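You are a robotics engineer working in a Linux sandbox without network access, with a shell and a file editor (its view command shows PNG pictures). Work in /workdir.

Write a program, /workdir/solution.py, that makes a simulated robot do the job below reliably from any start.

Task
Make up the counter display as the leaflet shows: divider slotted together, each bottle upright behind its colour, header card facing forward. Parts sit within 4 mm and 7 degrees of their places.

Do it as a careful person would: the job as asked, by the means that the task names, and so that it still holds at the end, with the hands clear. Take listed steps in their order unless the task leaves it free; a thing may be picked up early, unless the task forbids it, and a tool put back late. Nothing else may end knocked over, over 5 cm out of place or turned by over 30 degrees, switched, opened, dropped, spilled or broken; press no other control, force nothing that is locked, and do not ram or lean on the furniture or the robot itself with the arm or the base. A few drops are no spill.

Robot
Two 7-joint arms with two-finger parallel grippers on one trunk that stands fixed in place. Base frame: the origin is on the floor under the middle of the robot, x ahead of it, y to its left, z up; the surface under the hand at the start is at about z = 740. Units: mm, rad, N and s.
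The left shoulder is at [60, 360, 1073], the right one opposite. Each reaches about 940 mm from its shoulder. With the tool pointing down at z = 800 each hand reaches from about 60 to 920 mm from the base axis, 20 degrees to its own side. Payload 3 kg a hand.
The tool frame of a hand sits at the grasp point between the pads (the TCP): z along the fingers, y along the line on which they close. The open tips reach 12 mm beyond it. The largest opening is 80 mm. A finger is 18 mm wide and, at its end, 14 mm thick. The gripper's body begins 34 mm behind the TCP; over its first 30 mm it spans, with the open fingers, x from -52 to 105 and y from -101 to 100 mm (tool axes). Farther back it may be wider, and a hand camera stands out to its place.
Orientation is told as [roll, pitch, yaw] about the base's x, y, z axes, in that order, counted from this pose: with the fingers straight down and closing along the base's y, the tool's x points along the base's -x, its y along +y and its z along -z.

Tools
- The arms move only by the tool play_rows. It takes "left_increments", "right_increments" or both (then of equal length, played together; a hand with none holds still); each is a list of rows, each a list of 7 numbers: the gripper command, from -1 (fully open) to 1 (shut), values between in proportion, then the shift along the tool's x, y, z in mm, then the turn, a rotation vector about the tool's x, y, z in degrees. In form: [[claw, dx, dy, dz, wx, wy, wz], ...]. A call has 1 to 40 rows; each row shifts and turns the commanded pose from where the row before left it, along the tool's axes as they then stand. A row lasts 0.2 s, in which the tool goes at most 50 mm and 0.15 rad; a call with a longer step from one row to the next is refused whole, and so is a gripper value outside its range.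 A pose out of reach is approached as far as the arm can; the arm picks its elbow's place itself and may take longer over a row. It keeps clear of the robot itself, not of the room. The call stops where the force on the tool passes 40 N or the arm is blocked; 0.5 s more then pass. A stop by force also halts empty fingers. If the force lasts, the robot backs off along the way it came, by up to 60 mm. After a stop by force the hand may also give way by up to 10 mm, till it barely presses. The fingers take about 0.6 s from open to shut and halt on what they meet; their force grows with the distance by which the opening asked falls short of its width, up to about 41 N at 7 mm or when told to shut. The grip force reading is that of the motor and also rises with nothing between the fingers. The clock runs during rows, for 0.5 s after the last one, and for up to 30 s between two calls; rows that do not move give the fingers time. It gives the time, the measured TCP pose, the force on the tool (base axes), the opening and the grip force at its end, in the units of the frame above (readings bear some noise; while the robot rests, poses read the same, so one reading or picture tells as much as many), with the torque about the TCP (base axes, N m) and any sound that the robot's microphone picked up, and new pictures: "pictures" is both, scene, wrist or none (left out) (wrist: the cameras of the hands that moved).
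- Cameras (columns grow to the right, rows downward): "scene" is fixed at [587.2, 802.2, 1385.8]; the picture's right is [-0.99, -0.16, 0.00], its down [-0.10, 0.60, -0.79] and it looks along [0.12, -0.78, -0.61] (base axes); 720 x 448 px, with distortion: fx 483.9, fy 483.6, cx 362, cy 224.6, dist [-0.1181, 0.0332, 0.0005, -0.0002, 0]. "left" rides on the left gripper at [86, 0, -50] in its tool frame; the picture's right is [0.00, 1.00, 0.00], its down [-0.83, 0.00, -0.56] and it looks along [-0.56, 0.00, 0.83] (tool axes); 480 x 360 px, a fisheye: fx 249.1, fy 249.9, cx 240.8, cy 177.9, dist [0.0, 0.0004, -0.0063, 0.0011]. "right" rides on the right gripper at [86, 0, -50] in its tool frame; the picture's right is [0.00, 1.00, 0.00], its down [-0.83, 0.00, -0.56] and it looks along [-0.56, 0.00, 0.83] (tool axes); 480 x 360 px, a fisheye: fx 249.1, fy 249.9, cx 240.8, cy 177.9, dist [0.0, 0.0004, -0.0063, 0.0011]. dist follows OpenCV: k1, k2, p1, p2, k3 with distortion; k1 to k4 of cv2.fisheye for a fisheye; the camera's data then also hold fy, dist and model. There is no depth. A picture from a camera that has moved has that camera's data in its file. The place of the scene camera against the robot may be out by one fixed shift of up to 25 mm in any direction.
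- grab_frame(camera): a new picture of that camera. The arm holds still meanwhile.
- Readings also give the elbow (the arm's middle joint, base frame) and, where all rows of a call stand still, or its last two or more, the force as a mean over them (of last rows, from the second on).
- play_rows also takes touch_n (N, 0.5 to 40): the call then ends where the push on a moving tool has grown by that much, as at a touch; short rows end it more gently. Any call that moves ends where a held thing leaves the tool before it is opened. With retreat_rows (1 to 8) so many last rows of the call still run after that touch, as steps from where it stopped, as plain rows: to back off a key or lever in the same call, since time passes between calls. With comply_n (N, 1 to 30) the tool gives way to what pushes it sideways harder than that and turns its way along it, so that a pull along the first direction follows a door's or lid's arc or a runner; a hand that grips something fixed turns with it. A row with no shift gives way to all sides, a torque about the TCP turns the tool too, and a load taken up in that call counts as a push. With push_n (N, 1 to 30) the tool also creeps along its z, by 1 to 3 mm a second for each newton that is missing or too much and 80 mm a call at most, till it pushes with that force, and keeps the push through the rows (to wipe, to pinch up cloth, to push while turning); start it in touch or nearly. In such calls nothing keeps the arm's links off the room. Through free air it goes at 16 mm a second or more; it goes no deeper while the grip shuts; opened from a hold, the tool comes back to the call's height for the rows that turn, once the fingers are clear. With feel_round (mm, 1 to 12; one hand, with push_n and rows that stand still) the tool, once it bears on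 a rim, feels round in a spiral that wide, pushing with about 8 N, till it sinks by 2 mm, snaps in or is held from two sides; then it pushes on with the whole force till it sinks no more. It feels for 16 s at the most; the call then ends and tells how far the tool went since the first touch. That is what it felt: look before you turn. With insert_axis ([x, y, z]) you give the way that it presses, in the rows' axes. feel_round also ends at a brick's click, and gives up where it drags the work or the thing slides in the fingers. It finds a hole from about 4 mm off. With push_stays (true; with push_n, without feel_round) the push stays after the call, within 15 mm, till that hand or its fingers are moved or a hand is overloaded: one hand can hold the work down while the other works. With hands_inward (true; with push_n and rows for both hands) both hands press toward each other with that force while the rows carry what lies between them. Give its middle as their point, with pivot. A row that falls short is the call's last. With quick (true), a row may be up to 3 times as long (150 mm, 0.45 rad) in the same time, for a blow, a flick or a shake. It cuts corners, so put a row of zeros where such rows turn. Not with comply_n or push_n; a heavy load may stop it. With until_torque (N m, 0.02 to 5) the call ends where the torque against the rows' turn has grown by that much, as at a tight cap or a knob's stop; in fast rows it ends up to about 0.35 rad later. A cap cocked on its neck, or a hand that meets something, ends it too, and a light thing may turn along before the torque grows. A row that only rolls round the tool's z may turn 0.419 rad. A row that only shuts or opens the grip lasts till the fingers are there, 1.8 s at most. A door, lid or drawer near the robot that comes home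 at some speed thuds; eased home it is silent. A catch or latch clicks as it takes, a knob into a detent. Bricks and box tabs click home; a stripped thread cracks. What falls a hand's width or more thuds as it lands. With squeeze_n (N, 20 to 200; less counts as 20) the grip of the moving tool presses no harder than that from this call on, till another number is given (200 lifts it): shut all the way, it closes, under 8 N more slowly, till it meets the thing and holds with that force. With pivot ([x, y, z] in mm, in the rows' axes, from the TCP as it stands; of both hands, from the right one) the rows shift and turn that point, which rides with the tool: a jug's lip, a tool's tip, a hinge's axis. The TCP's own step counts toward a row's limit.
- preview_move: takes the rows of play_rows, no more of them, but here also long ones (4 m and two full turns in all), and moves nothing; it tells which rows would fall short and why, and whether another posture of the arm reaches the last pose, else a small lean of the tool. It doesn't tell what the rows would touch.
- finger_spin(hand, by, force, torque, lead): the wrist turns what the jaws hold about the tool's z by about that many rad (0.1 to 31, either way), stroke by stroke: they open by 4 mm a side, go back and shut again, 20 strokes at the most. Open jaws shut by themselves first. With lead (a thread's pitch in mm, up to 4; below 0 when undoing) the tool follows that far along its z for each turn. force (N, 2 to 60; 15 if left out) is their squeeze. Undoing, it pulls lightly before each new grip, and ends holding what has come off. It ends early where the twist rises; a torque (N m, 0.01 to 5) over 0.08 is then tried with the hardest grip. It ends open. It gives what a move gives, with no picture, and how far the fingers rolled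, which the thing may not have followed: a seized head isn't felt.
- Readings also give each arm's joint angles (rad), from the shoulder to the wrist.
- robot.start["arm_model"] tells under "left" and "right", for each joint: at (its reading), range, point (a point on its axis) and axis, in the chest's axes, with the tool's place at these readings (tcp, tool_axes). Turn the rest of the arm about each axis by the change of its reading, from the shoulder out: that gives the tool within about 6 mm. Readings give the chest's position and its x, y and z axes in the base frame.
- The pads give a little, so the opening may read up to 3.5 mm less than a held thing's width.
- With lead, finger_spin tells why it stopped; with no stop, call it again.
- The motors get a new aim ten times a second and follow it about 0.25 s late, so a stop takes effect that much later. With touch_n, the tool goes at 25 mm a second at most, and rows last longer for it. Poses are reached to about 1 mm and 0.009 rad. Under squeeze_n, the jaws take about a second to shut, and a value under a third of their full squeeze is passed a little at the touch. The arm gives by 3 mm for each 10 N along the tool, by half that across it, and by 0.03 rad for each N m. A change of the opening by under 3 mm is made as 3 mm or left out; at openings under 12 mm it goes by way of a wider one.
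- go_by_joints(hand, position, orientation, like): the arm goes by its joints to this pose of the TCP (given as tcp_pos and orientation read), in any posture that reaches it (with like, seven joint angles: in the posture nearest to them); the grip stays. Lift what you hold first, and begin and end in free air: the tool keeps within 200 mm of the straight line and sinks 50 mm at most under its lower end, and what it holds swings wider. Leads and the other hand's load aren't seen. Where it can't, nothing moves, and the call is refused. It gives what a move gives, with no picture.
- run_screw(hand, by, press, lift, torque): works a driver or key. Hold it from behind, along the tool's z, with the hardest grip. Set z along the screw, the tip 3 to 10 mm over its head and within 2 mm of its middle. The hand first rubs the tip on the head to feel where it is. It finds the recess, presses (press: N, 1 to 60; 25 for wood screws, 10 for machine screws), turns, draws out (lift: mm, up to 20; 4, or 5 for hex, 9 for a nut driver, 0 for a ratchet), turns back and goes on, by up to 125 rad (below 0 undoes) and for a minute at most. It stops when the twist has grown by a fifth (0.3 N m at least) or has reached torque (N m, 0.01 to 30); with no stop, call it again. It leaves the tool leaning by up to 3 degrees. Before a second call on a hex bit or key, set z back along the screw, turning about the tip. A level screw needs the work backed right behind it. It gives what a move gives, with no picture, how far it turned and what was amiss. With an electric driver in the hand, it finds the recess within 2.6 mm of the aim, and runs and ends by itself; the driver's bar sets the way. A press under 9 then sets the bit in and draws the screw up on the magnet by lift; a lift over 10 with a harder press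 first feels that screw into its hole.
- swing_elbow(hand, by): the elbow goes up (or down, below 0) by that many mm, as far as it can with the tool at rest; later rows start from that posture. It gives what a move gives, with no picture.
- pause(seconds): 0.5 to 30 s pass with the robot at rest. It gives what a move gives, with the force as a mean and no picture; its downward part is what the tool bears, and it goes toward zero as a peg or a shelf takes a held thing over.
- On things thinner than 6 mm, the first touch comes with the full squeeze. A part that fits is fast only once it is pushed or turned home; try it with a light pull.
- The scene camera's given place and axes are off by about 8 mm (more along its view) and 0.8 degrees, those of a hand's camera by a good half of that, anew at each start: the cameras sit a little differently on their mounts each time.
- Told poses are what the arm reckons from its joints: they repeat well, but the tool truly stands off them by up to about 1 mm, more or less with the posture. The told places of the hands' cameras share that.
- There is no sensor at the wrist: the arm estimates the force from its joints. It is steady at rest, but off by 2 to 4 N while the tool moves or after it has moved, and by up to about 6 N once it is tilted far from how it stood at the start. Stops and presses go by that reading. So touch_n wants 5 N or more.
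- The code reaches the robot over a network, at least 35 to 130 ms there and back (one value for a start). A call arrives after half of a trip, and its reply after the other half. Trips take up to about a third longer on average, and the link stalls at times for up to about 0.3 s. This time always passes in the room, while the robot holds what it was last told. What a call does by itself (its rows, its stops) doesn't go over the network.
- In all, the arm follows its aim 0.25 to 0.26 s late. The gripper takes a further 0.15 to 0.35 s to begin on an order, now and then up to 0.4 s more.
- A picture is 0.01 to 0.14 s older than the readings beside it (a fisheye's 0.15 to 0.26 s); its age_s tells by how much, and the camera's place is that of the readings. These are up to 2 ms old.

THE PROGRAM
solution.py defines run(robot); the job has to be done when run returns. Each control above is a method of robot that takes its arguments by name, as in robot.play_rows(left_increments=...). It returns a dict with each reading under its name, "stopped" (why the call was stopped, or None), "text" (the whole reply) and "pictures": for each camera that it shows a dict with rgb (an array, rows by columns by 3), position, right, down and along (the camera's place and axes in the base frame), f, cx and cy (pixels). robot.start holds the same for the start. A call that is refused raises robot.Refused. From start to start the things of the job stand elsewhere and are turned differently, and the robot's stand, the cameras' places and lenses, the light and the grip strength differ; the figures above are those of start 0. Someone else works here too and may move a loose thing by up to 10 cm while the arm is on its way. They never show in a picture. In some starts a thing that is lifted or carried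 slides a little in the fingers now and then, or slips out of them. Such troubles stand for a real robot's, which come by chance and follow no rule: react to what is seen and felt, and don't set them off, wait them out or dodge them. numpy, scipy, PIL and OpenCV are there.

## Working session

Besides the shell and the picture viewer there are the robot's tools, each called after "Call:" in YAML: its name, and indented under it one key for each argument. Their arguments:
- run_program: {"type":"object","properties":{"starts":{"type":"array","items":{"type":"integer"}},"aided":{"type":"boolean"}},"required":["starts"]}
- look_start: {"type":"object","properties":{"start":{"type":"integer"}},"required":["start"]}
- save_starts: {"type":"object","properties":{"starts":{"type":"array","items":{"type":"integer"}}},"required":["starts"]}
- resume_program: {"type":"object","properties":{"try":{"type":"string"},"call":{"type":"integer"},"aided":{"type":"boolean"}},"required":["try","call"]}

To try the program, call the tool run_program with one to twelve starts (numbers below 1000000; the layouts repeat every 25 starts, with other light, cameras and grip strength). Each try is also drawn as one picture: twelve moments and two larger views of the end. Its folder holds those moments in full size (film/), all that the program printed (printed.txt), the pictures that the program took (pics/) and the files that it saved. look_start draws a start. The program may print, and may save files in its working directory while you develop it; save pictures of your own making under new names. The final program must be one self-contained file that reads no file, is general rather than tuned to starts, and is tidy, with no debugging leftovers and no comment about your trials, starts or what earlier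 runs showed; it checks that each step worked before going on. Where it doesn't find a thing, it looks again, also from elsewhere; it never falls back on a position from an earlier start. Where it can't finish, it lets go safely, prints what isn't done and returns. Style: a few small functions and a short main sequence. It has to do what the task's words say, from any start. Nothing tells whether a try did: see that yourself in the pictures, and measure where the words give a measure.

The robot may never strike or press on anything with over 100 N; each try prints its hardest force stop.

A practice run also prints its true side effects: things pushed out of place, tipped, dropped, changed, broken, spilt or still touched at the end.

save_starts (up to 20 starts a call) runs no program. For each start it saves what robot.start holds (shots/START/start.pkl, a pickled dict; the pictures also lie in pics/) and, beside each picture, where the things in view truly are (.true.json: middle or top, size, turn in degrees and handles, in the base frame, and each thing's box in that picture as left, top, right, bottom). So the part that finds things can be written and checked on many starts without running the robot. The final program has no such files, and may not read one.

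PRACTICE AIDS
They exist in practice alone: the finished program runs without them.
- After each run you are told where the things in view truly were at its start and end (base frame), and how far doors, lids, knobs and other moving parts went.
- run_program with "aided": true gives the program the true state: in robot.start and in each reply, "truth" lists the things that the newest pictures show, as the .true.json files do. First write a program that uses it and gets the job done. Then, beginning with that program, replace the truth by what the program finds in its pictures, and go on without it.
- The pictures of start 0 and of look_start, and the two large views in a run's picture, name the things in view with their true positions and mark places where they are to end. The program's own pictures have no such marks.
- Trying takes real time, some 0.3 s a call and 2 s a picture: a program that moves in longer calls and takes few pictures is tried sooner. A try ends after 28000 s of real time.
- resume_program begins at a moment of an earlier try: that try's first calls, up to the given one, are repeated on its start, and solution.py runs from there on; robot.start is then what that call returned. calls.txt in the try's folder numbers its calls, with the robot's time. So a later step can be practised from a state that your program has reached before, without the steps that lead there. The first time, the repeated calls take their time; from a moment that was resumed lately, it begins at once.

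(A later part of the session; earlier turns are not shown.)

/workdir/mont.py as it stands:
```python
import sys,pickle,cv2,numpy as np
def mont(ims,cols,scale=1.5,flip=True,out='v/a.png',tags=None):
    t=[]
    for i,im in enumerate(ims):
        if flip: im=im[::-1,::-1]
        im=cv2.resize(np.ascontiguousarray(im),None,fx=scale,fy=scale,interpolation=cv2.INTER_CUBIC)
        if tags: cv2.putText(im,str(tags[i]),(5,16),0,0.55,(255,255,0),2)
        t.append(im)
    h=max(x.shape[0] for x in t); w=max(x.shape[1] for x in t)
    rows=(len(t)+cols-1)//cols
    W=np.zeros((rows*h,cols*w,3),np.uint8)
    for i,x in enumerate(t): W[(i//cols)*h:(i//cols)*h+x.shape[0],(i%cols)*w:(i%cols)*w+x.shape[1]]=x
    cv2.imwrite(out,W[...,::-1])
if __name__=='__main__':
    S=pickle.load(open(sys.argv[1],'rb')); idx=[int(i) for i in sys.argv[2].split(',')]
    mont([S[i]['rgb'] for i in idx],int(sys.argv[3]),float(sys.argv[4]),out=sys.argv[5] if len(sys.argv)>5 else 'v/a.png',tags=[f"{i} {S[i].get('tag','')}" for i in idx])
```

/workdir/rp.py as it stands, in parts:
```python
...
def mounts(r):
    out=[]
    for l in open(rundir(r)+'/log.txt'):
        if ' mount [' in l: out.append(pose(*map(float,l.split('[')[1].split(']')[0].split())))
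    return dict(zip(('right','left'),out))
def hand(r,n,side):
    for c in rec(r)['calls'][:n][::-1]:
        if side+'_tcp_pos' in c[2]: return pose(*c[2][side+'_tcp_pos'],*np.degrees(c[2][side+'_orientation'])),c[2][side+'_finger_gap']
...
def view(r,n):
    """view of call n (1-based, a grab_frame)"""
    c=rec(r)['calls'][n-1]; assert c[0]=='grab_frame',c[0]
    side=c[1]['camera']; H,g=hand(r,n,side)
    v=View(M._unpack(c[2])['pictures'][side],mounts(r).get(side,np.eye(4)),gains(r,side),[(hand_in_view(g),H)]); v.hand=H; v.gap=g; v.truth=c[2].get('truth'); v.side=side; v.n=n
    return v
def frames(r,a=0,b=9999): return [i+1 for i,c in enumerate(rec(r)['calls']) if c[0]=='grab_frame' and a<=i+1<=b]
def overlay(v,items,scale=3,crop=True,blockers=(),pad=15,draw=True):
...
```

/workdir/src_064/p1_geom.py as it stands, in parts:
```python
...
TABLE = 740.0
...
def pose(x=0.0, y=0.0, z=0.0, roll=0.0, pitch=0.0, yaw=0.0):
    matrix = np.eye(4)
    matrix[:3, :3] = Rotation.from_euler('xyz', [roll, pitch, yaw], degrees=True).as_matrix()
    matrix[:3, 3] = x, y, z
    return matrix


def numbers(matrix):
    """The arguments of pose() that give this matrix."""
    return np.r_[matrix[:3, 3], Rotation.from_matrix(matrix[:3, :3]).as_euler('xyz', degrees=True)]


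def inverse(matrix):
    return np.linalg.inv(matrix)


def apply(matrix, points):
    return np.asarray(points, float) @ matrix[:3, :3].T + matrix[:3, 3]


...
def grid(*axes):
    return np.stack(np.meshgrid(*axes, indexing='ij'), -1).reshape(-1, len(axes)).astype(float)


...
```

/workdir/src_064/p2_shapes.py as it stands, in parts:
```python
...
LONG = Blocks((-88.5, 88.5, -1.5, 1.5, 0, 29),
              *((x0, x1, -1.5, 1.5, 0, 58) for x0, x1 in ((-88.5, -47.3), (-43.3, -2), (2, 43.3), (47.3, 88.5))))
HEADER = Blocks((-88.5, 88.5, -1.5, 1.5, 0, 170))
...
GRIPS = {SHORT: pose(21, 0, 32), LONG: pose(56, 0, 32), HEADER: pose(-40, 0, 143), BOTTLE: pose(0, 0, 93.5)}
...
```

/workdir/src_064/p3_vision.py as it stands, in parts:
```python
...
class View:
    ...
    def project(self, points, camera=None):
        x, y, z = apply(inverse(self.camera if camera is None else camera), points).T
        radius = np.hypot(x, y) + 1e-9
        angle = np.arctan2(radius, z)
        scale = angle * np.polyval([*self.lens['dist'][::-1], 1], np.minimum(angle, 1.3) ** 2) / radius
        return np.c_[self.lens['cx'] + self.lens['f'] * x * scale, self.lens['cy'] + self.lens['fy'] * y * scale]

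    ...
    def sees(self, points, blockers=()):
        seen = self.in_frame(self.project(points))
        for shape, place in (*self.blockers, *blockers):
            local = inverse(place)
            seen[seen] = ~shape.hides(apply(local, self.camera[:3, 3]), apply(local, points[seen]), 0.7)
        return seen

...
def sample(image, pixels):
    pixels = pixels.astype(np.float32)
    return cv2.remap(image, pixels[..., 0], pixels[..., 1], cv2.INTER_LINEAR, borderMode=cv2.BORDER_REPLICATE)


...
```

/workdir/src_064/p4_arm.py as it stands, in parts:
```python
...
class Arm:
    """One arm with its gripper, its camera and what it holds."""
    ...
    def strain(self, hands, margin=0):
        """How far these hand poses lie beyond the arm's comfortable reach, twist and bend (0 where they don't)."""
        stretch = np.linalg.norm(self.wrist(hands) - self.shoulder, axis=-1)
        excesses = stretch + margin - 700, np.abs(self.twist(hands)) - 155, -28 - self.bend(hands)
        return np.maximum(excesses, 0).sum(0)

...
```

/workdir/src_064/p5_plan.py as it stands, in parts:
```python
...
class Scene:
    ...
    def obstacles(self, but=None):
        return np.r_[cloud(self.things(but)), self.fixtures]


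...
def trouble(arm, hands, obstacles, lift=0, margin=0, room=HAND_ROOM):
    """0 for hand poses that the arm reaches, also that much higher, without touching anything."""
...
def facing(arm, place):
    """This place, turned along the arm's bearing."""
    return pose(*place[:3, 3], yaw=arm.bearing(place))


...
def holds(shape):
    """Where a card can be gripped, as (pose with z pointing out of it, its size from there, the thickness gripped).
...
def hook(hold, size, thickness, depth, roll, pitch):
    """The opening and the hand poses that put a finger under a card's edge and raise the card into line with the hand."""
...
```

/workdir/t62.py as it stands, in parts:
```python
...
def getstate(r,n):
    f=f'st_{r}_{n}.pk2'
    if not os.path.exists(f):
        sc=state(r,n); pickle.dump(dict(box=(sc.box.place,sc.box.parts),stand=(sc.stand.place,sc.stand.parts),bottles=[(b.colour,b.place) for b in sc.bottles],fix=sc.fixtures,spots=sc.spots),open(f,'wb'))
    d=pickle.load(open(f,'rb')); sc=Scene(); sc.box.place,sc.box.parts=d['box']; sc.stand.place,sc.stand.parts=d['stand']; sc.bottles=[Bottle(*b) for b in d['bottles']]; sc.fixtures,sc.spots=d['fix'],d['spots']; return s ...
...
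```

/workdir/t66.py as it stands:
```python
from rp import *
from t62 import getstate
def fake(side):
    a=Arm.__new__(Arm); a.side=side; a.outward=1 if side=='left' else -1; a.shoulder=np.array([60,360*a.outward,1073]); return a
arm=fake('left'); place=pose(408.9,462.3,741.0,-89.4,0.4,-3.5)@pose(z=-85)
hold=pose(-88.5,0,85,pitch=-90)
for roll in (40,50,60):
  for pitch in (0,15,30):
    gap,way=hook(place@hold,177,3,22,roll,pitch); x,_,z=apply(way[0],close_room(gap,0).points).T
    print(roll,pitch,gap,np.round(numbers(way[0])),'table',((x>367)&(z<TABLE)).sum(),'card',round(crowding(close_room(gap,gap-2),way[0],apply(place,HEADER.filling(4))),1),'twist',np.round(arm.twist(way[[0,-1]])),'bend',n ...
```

View /workdir/runs/064_start249/film.png

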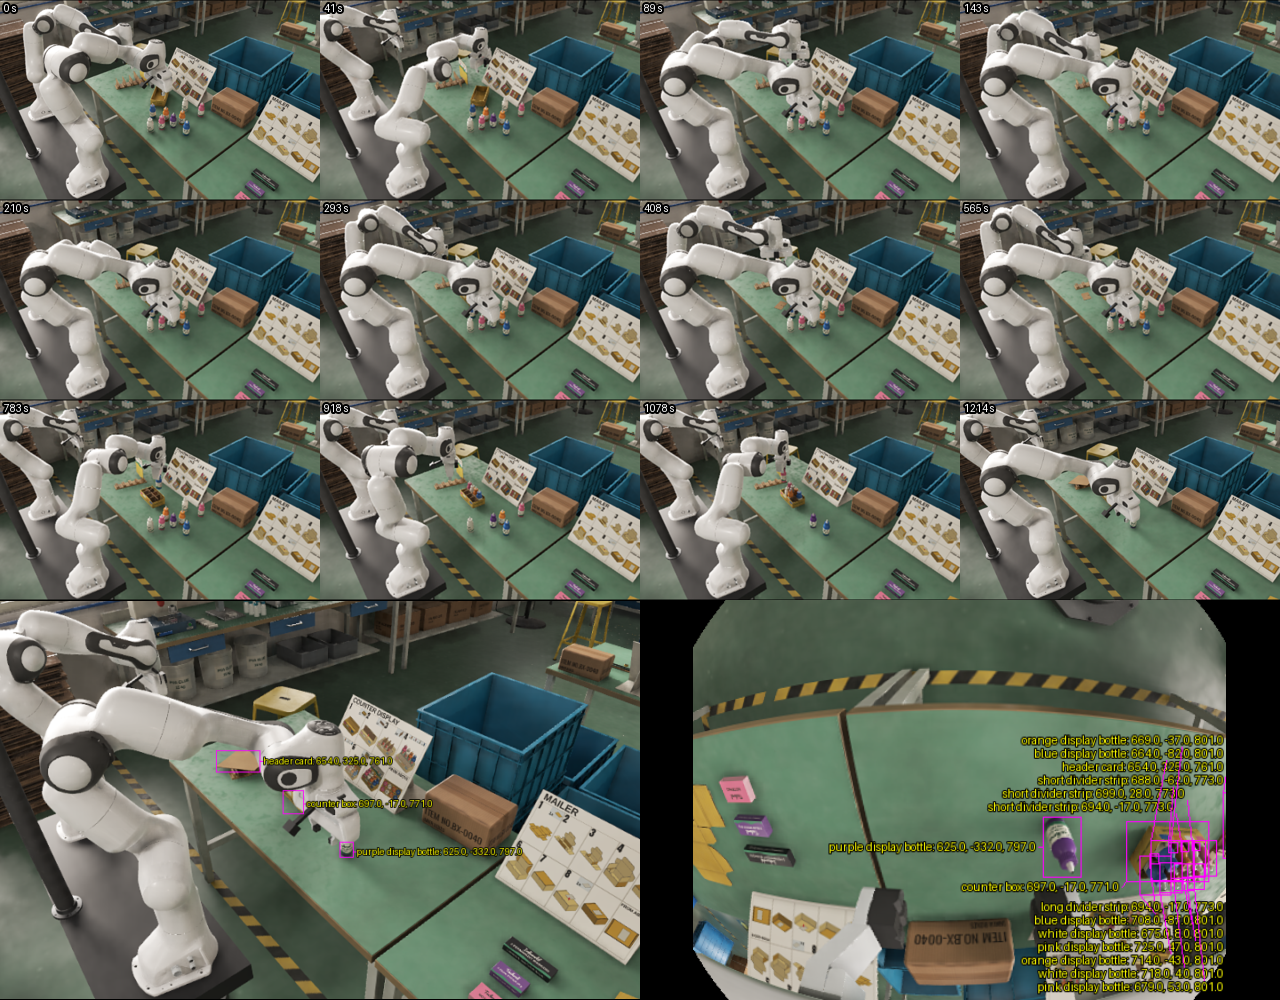

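```bash
cd /workdir; cat rp.py | head -60; cat t62.py | head -30; cat off.py; cat ed.py
```

```text
"""offline replay helpers"""
import sys,glob,pickle,types,numpy as np,cv2
from mont import mont
def module(src=None):
    src=src or ''.join(open(f).read() for f in sorted(glob.glob('/workdir/'+__import__('os').environ.get('SRC','src')+'/p*.py')))+open('/workdir/harness.txt').read()+'_REPLAY=None\n'
    m=types.ModuleType('sol'); exec(compile(src,'sol','exec'),m.__dict__); return m
M=module()
globals().update({k:v for k,v in M.__dict__.items() if not k.startswith('__')})
def rundir(r): return sorted(glob.glob(f'/workdir/runs/{r}*'))[0]
_c={}
def rec(r):
    if r not in _c: _c.clear(); _c[r]=pickle.load(open(rundir(r)+'/rec.pkl','rb'))
    return _c[r]
def mounts(r):
    out=[]
    for l in open(rundir(r)+'/log.txt'):
        if ' mount [' in l: out.append(pose(*map(float,l.split('[')[1].split(']')[0].split())))
    return dict(zip(('right','left'),out))
def hand(r,n,side):
    for c in rec(r)['calls'][:n][::-1]:
        if side+'_tcp_pos' in c[2]: return pose(*c[2][side+'_tcp_pos'],*np.degrees(c[2][side+'_orientation'])),c[2][side+'_finger_gap']
_g={}
def gains(r,side):
    if (r,side) not in _g: _g[r,side]=white_balance(M._unpack(rec(r)['start'])['pictures'][side]['rgb'])
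    return _g[r,side]
def view(r,n):
    """view of call n (1-based, a grab_frame)"""
    c=rec(r)['calls'][n-1]; assert c[0]=='grab_frame',c[0]
    side=c[1]['camera']; H,g=hand(r,n,side)
    v=View(M._unpack(c[2])['pictures'][side],mounts(r).get(side,np.eye(4)),gains(r,side),[(hand_in_view(g),H)]); v.hand=H; v.gap=g; v.truth=c[2].get('truth'); v.side=side; v.n=n
    return v
def frames(r,a=0,b=9999): return [i+1 for i,c in enumerate(rec(r)['calls']) if c[0]=='grab_frame' and a<=i+1<=b]
def overlay(v,items,scale=3,crop=True,blockers=(),pad=15,draw=True):
    im=cv2.resize(v.rgb.clip(0,255).astype(np.uint8),None,fx=scale,fy=scale,interpolation=cv2.INTER_CUBIC); al=[]
    for k,(sh,pl) in enumerate(items):
        p,_=v.outline(sh,pl,blockers)
        if not len(p): continue
        uv=(v.project(apply(pl,p))+0.5)*scale-0.5; al.append(uv)
        if draw:
          for u in uv: cv2.circle(im,(int(u[0]*16),int(u[1]*16)),16,[(255,0,0),(0,255,255),(255,0,255)][k%3],-1,cv2.LINE_AA,4)
    if crop and al:
        al=np.concatenate(al); a=np.maximum(al.min(0)-pad*scale,0).astype(int); b=(al.max(0)+pad*scale).astype(int); im=im[a[1]:b[1],a[0]:b[0]]
    return im
def show(r,ns,cols=3,scale=1,crop=None):
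    ims=[view(r,n).rgb.clip(0,255).astype(np.uint8) for n in ns]
    if crop: ims=[im[crop[1]:crop[3],crop[0]:crop[2]] for im in ims]
    mont(ims,cols,scale,True,'/workdir/v/a.png',ns)
def truth(r,n,key):
    return [(t['name'],t['centre'],t['yaw'],t['tilt']) for t in rec(r)['calls'][n-1][2].get('truth') or [] if key in t['name']]
if __name__=='__main__':
    a=sys.argv; ns=[int(x) for x in a[2].split(',')] if '-' not in a[2] else frames(a[1],*map(int,a[2].split('-')))
    show(a[1],ns,int(a[3]) if len(a)>3 else 3,float(a[4]) if len(a)>4 else 1,list(map(int,a[5].split(','))) if len(a)>5 else None)
def state(r,n):
    """(left,right,scene) of the run's own program after n calls, recast into the current code's classes"""
    src=open(rundir(r)+'/solution.py').read(); m=module(src); old=rec(r); got={}
    f=m.make_up_display
    def g(l,rr,sc): got['s']=l,rr,sc; f(l,rr,sc)
    m.make_up_display=g; m._REC=m._Recorder(None,old,n)
    try: m._run(m._REC)
    except m._End: pass
from rp import *
import os,time
def getstate(r,n):
    f=f'st_{r}_{n}.pk2'
    if not os.path.exists(f):
        sc=state(r,n); pickle.dump(dict(box=(sc.box.place,sc.box.parts),stand=(sc.stand.place,sc.stand.parts),bottles=[(b.colour,b.place) for b in sc.bottles],fix=sc.fixtures,spots=sc.spots),open(f,'wb'))
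    d=pickle.load(open(f,'rb')); sc=Scene(); sc.box.place,sc.box.parts=d['box']; sc.stand.place,sc.stand.parts=d['stand']; sc.bottles=[Bottle(*b) for b in d['bottles']]; sc.fixtures,sc.spots=d['fix'],d['spots']; return sc
CASES=[('048_start229',LONG),('045_start224',LONG),('048_start238',HEADER),('042_start206',HEADER),('043_start205',HEADER),('054_start228',HEADER),('045_start221',SHORT),('044_start211',LONG),('040_start39',SHORT)]
def case(r):
    n=int([l for l in open(rundir(r)+'/log.txt') if ' fallen ' in l][0].split()[0])
    return n,getstate(r,n-1),[view(r,k) for k in frames(r,n-24,n)[-8:]]
if __name__=='__main__':
    for r,sh in CASES:
        try:
            n,sc,vs=case(r); print(r,n,list(sc.box.parts)[:5],list(sc.stand.parts),[l.strip()[:90] for l in open(rundir(r)+'/log.txt') if ' fallen ' in l][0])
        except Exception as e: print(r,repr(e))
# run solution.py offline over its replay, up to the first live call
import types,sys
m=types.ModuleType('s'); exec(compile(open('/workdir/solution.py').read(),'s','exec'),m.__dict__)
import pickle
r=sys.argv[1] if len(sys.argv)>1 else None
import glob
old=pickle.load(open(glob.glob(f'/workdir/runs/{r}*')[0]+'/rec.pkl' if r else m._REPLAY[0],'rb'))
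m._REC=m._Recorder(None,old,int(sys.argv[2]) if r else m._REPLAY[1])
try: m._run(m._REC)
except m._End: pass
print('\n'.join(l[:150] for l in m._LOG[-6:]))
def sub(f,a,b,cnt=1):
    f='/workdir/src/'+f; s=open(f).read(); assert a in s,(f,a); open(f,'w').write(s.replace(a,b,cnt))
def cut(f,a,b,new):
    f='/workdir/src/'+f; s=open(f).read(); i=s.index(a); j=s.index(b,i) if b else len(s); open(f,'w').write(s[:i]+new+s[j:])
P1,P2,P3,P4,P5,P6,P7='p1_geom.py p2_shapes.py p3_vision.py p4_arm.py p5_plan.py p6_find.py p7_job.py'.split()
```

```bash
cd /workdir; sed -n 60,80p rp.py; cat > t67.py <<'E'
from rp import *
a=view('064_start248',152); b=view('064_start249',762)
mont([a.rgb.clip(0,255).astype(np.uint8)[100:360,80:400],b.rgb.clip(0,255).astype(np.uint8)[100:360,80:400]],2,2,True,'/workdir/v/a.png',[1,2])
E
python t67.py; grep -c "looks right True" runs/06[4]*/log.txt runs/048*/log.txt | awk -F: '{s+=$2} END{print s}'; grep "looks right False" runs/064*/log.txt runs/048*/log.txt runs/045*/log.txt | cut -c6-80
```

```text
    except m._End: pass
    l,rr,o=got['s']; sc=Scene()
    for a,b in((sc.box,o.box),(sc.stand,o.stand)): a.place,a.home,a.settled,a.parts=b.place,b.home,b.settled,b.parts
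    sc.bottles=[Bottle(b.colour,b.place) for b in o.bottles]; sc.labels,sc.spots,sc.fixtures=o.labels,o.spots,o.fixtures
    return sc
109
064_start248/log.txt:152 looks right False
064_start249/log.txt:419 looks right False
064_start249/log.txt:762 looks right False
064_start250/log.txt:237 looks right False
048_start231/log.txt:580 looks right False
048_start231/log.txt:588 looks right False
048_start232/log.txt:237 looks right False
```

View /workdir/v/a.png

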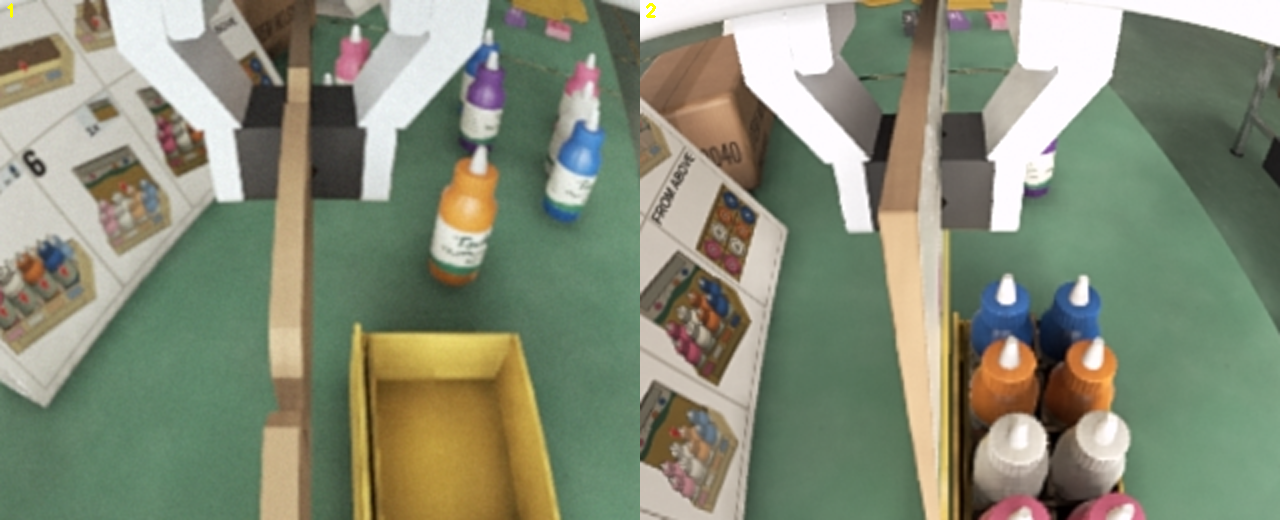

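```bash
cd /workdir; cat > t67.py <<'E'
from rp import *
b=view('064_start249',762); print(numbers(mounts('064_start249')['left']))
im=overlay(b,[(HEADER,b.hand@inverse(GRIPS[HEADER]))],3,crop=False)
mont([im[700:1080,500:1000]],1,2,True,'/workdir/v/a.png',[1])
E
python t67.py; grep -h "corner" runs/06[4]*/log.txt | awk '$1>500' | head -20
```

```text
[-4.   5.8  4.4 -0.1 -0.4  0.1]
525 corner -2.50 0.70 0.78 -0.61
543 corner -0.50 1.00 0.92 -0.69
553 corner -0.50 -0.25 0.78 -0.57
610 corner -2.30 0.15 0.60 -0.54
558 corner -1.50 -0.70 0.74 -0.46
525 corner -2.00 -1.00 0.77 -0.56
526 corner -0.60 -0.95 0.69 -0.48
592 corner 2.00 0.40 0.72 -0.42
762 no corner 0.18 0.45
628 corner -1.70 -1.70 0.60 -0.56
561 corner -0.20 -0.40 0.53 -0.51
```

View /workdir/v/a.png

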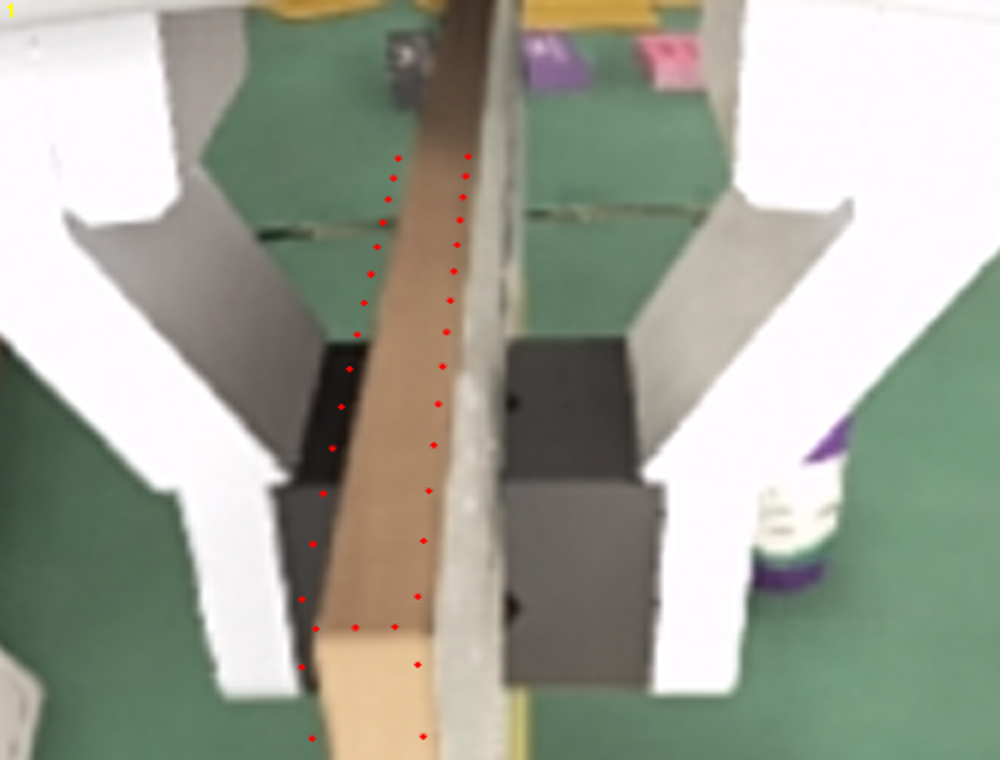

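```bash
cd /workdir; cat > t67.py <<'E'
from rp import *
b=view('064_start249',762)
pl=b.hand@inverse(GRIPS[HEADER]); print(b.project(apply(pl,[(-88.5,0,0),(-97,0,0),(-97,5,0),(-97,-5,0)])))
im=overlay(b,[(HEADER,pl)],2,crop=False,draw=False)
mont([im],1,1,True,'/workdir/v/a.png',[1])
E
python t67.py
```

```text
[[248.5   66.46]
 [248.54  55.66]
 [255.2   55.73]
 [241.87  55.65]]
```

View /workdir/v/a.png

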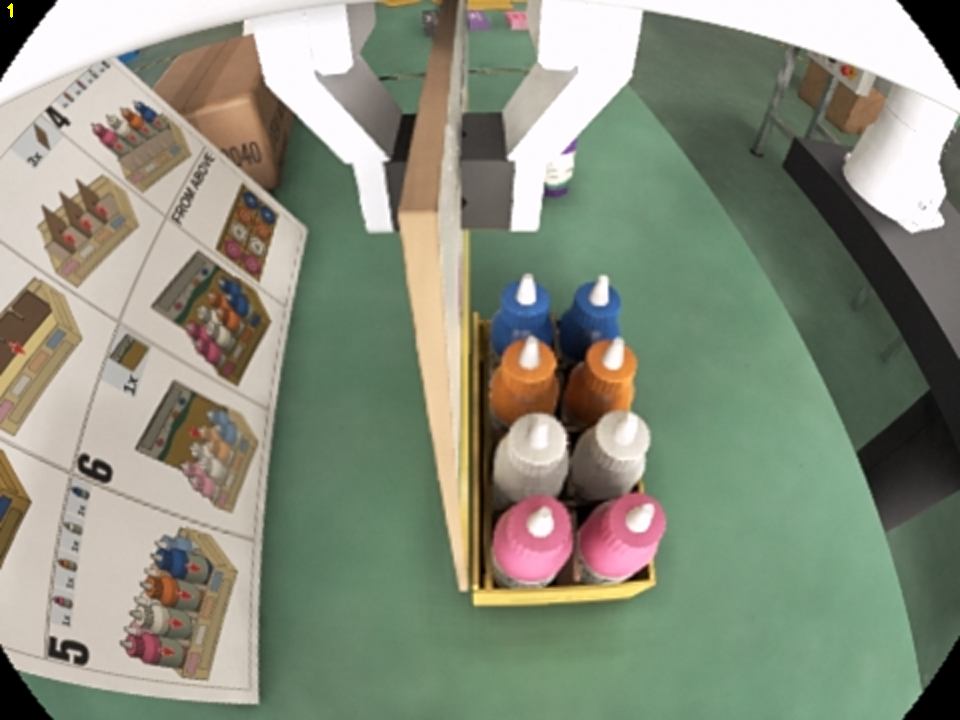

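```bash
cd /workdir; cat > t68.py <<'E'
from rp import *
from t66 import fake
arm=fake('left')
for edge in (322,371,421,471,521):
    out=[]
    for y in range(-100,640,40):
        best=[]
        for yaw in (0,20,-20,45,-45):
            ok=0
            for flip in (0,1):
                place=pose(edge+35,y,741.5,0,0,yaw)@pose(roll=-90 if flip else 90)@pose(z=-85)
                hs=[h for h,s,t in holds(HEADER) if abs(apply(place@h,(0,0,0))[0]-edge+45)<45 and (place@h)[0,2]<-0.6]
                ok+=any(arm.strain(pose(z=lift)@hook(place@h,170,3,22,r,0)[1][[0,-1]]).max()==0 for h in hs for r in (-60,-50,50,60) for lift in (0,) if r*(place@h)[2,1]<0)
            best.append(ok)
        out.append('%d:%s'%(y,''.join(map(str,best))))
    print(edge,' '.join(out))
E
python t68.py | tail -5; W=150 ./lg 064_start249 400 440 | head -30
```

```text
322 -100:12122 -60:12122 -20:12122 20:12122 60:12022 100:11022 140:11022 180:01022 220:01022 260:00011 300:00011 340:00011 380:00022 420:00022 460:00022 500:00222 540:00222 580:20222 620:20222
371 -100:12122 -60:12122 -20:12122 20:11122 60:11022 100:11022 140:11022 180:01022 220:01022 260:00011 300:00011 340:00011 380:00022 420:00022 460:00022 500:00222 540:00222 580:20222 620:20222
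421 -100:12122 -60:12122 -20:11122 20:11122 60:11022 100:11022 140:11022 180:01022 220:01011 260:01011 300:00011 340:00022 380:00022 420:00022 460:00222 500:00222 540:00222 580:20222 620:20222
471 -100:11122 -60:11222 -20:11222 20:11122 60:11022 100:11022 140:11022 180:01021 220:01011 260:01011 300:00022 340:00022 380:00022 420:00022 460:00222 500:00222 540:00222 580:20222 620:20222
521 -100:11222 -60:11222 -20:11222 20:11222 60:11222 100:11022 140:11022 180:11022 220:01022 260:01022 300:01022 340:01022 380:00222 420:00222 460:00222 500:00222 540:20222 580:20222 620:20222
416 confirm box [697.8 -16.8 -96.0] moved [1.7 5.8 0.7] 0.96
416 corner -2.70 -0.05 1.33 -0.59
416 looks right True
416 long [-0.7 3.5 0.0 0.0 0.0 -0.2] 0.39
416 SETBACK the long strip doesn't stand
419 confirm box [697.6 -17.0 -95.9] moved [0.3 -0.2 0.1] 0.97
419 corner 1.80 0.70 1.24 -0.57
419 looks right False
424 from side [0.1 -12.8 0.7] 1.88 near [-0.1 -12.8 0.6] 1.87
435 from side [0.7 -0.6 0.3] 1.92 near [0.4 -0.7 0.5] 1.91
438 confirm box [697.7 -16.9 -95.9] moved [-0.2 0.1 -0.0] 0.95
438 corner -0.80 0.70 1.27 -0.56
438 looks right True
438 long [1.0 0.4 0.0 0.0 0.0 0.3] 0.40
```

```bash
cd /workdir; cat > t69.py <<'E'
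from rp import *
from t62 import getstate
def fake(side):
    a=Arm.__new__(Arm); a.side=side; a.outward=1 if side=='left' else -1; a.shoulder=np.array([60,360*a.outward,1073]); return a
sc=getstate('064_start248',152); sc.edge=521
l,r=fake('left'),fake('right'); l.other=r; l.load=LONG; l.aim=hand('064_start248',152,'left')[0]; l.in_hand=inverse(GRIPS[LONG])
print(sc.spots[0],sc.spots[-1])
obs=sc.obstacles(); lane=np.array([pose(x,0,32) for x in (-88.5,0,88.5)])
for x in (570,600,630,660,700):
  row=[]
  for y in range(-60,540,60):
    sight=facing(r,pose(x,y,TABLE)); place,eye=sight@pose(yaw=-100),sight@pose(-250,0,260,pitch=-30)
    row.append('%d:%d/%d'%(y,r.strain(eye),trouble(l,place@lane,obs,210).max()))
  print(x,' '.join(row))
E
python t69.py
```

```text
Stopped: there is no open spot that both arms reach.
[ 615. -600.] [855. 420.]
570 -60:0/19 0:0/0 60:0/15 120:0/18 180:0/18 240:0/11 300:0/17 360:0/8 420:0/2 480:0/0
600 -60:0/34 0:0/13 60:0/16 120:0/18 180:0/11 240:0/18 300:0/18 360:0/18 420:0/2 480:0/0
630 -60:0/40 0:0/18 60:0/18 120:0/18 180:0/18 240:0/18 300:0/17 360:0/9 420:0/2 480:0/0
660 -60:0/52 0:0/25 60:0/16 120:0/18 180:0/17 240:0/18 300:0/16 360:0/18 420:0/6 480:0/0
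700 -60:0/84 0:0/47 60:0/16 120:0/18 180:0/18 240:0/17 300:0/30 360:0/30 420:0/33 480:0/14
```

```bash
cd /workdir; cat > t70.py <<'E'
from rp import *
ims=[]
for s in range(240,252):
    r=f'064_start{s}'; vs=[view(r,n) for n in frames(r,0,60)]
    xs,ys=np.arange(1150,250,-4),np.arange(1000,-800,-4); pts=grid(xs,ys,[TABLE]); acc=np.zeros((len(xs),len(ys),3)); w=np.zeros((len(xs),len(ys)))
    for v in vs:
        if v.hand[2,3]<1000: continue
        seen=v.sees(pts).reshape(len(xs),-1)/ (np.linalg.norm(pts-v.camera[:3,3],axis=1).reshape(len(xs),-1)/300)**6
        acc+=sample(v.smooth,v.project(pts).reshape(len(xs),-1,2))*seen[...,None]; w+=seen
    im=(acc/(w[...,None]+1e-9)).clip(0,255).astype(np.uint8).copy()
    for y in (800,600,400): cv2.line(im,((1000-y)//4,215),((1000-y)//4,225),(255,0,0))
    ims.append(im)
mont(ims,3,1,False,'/workdir/v/a.png',list(range(240,252)))
E
python t70.py
```

```text
(no output)
```

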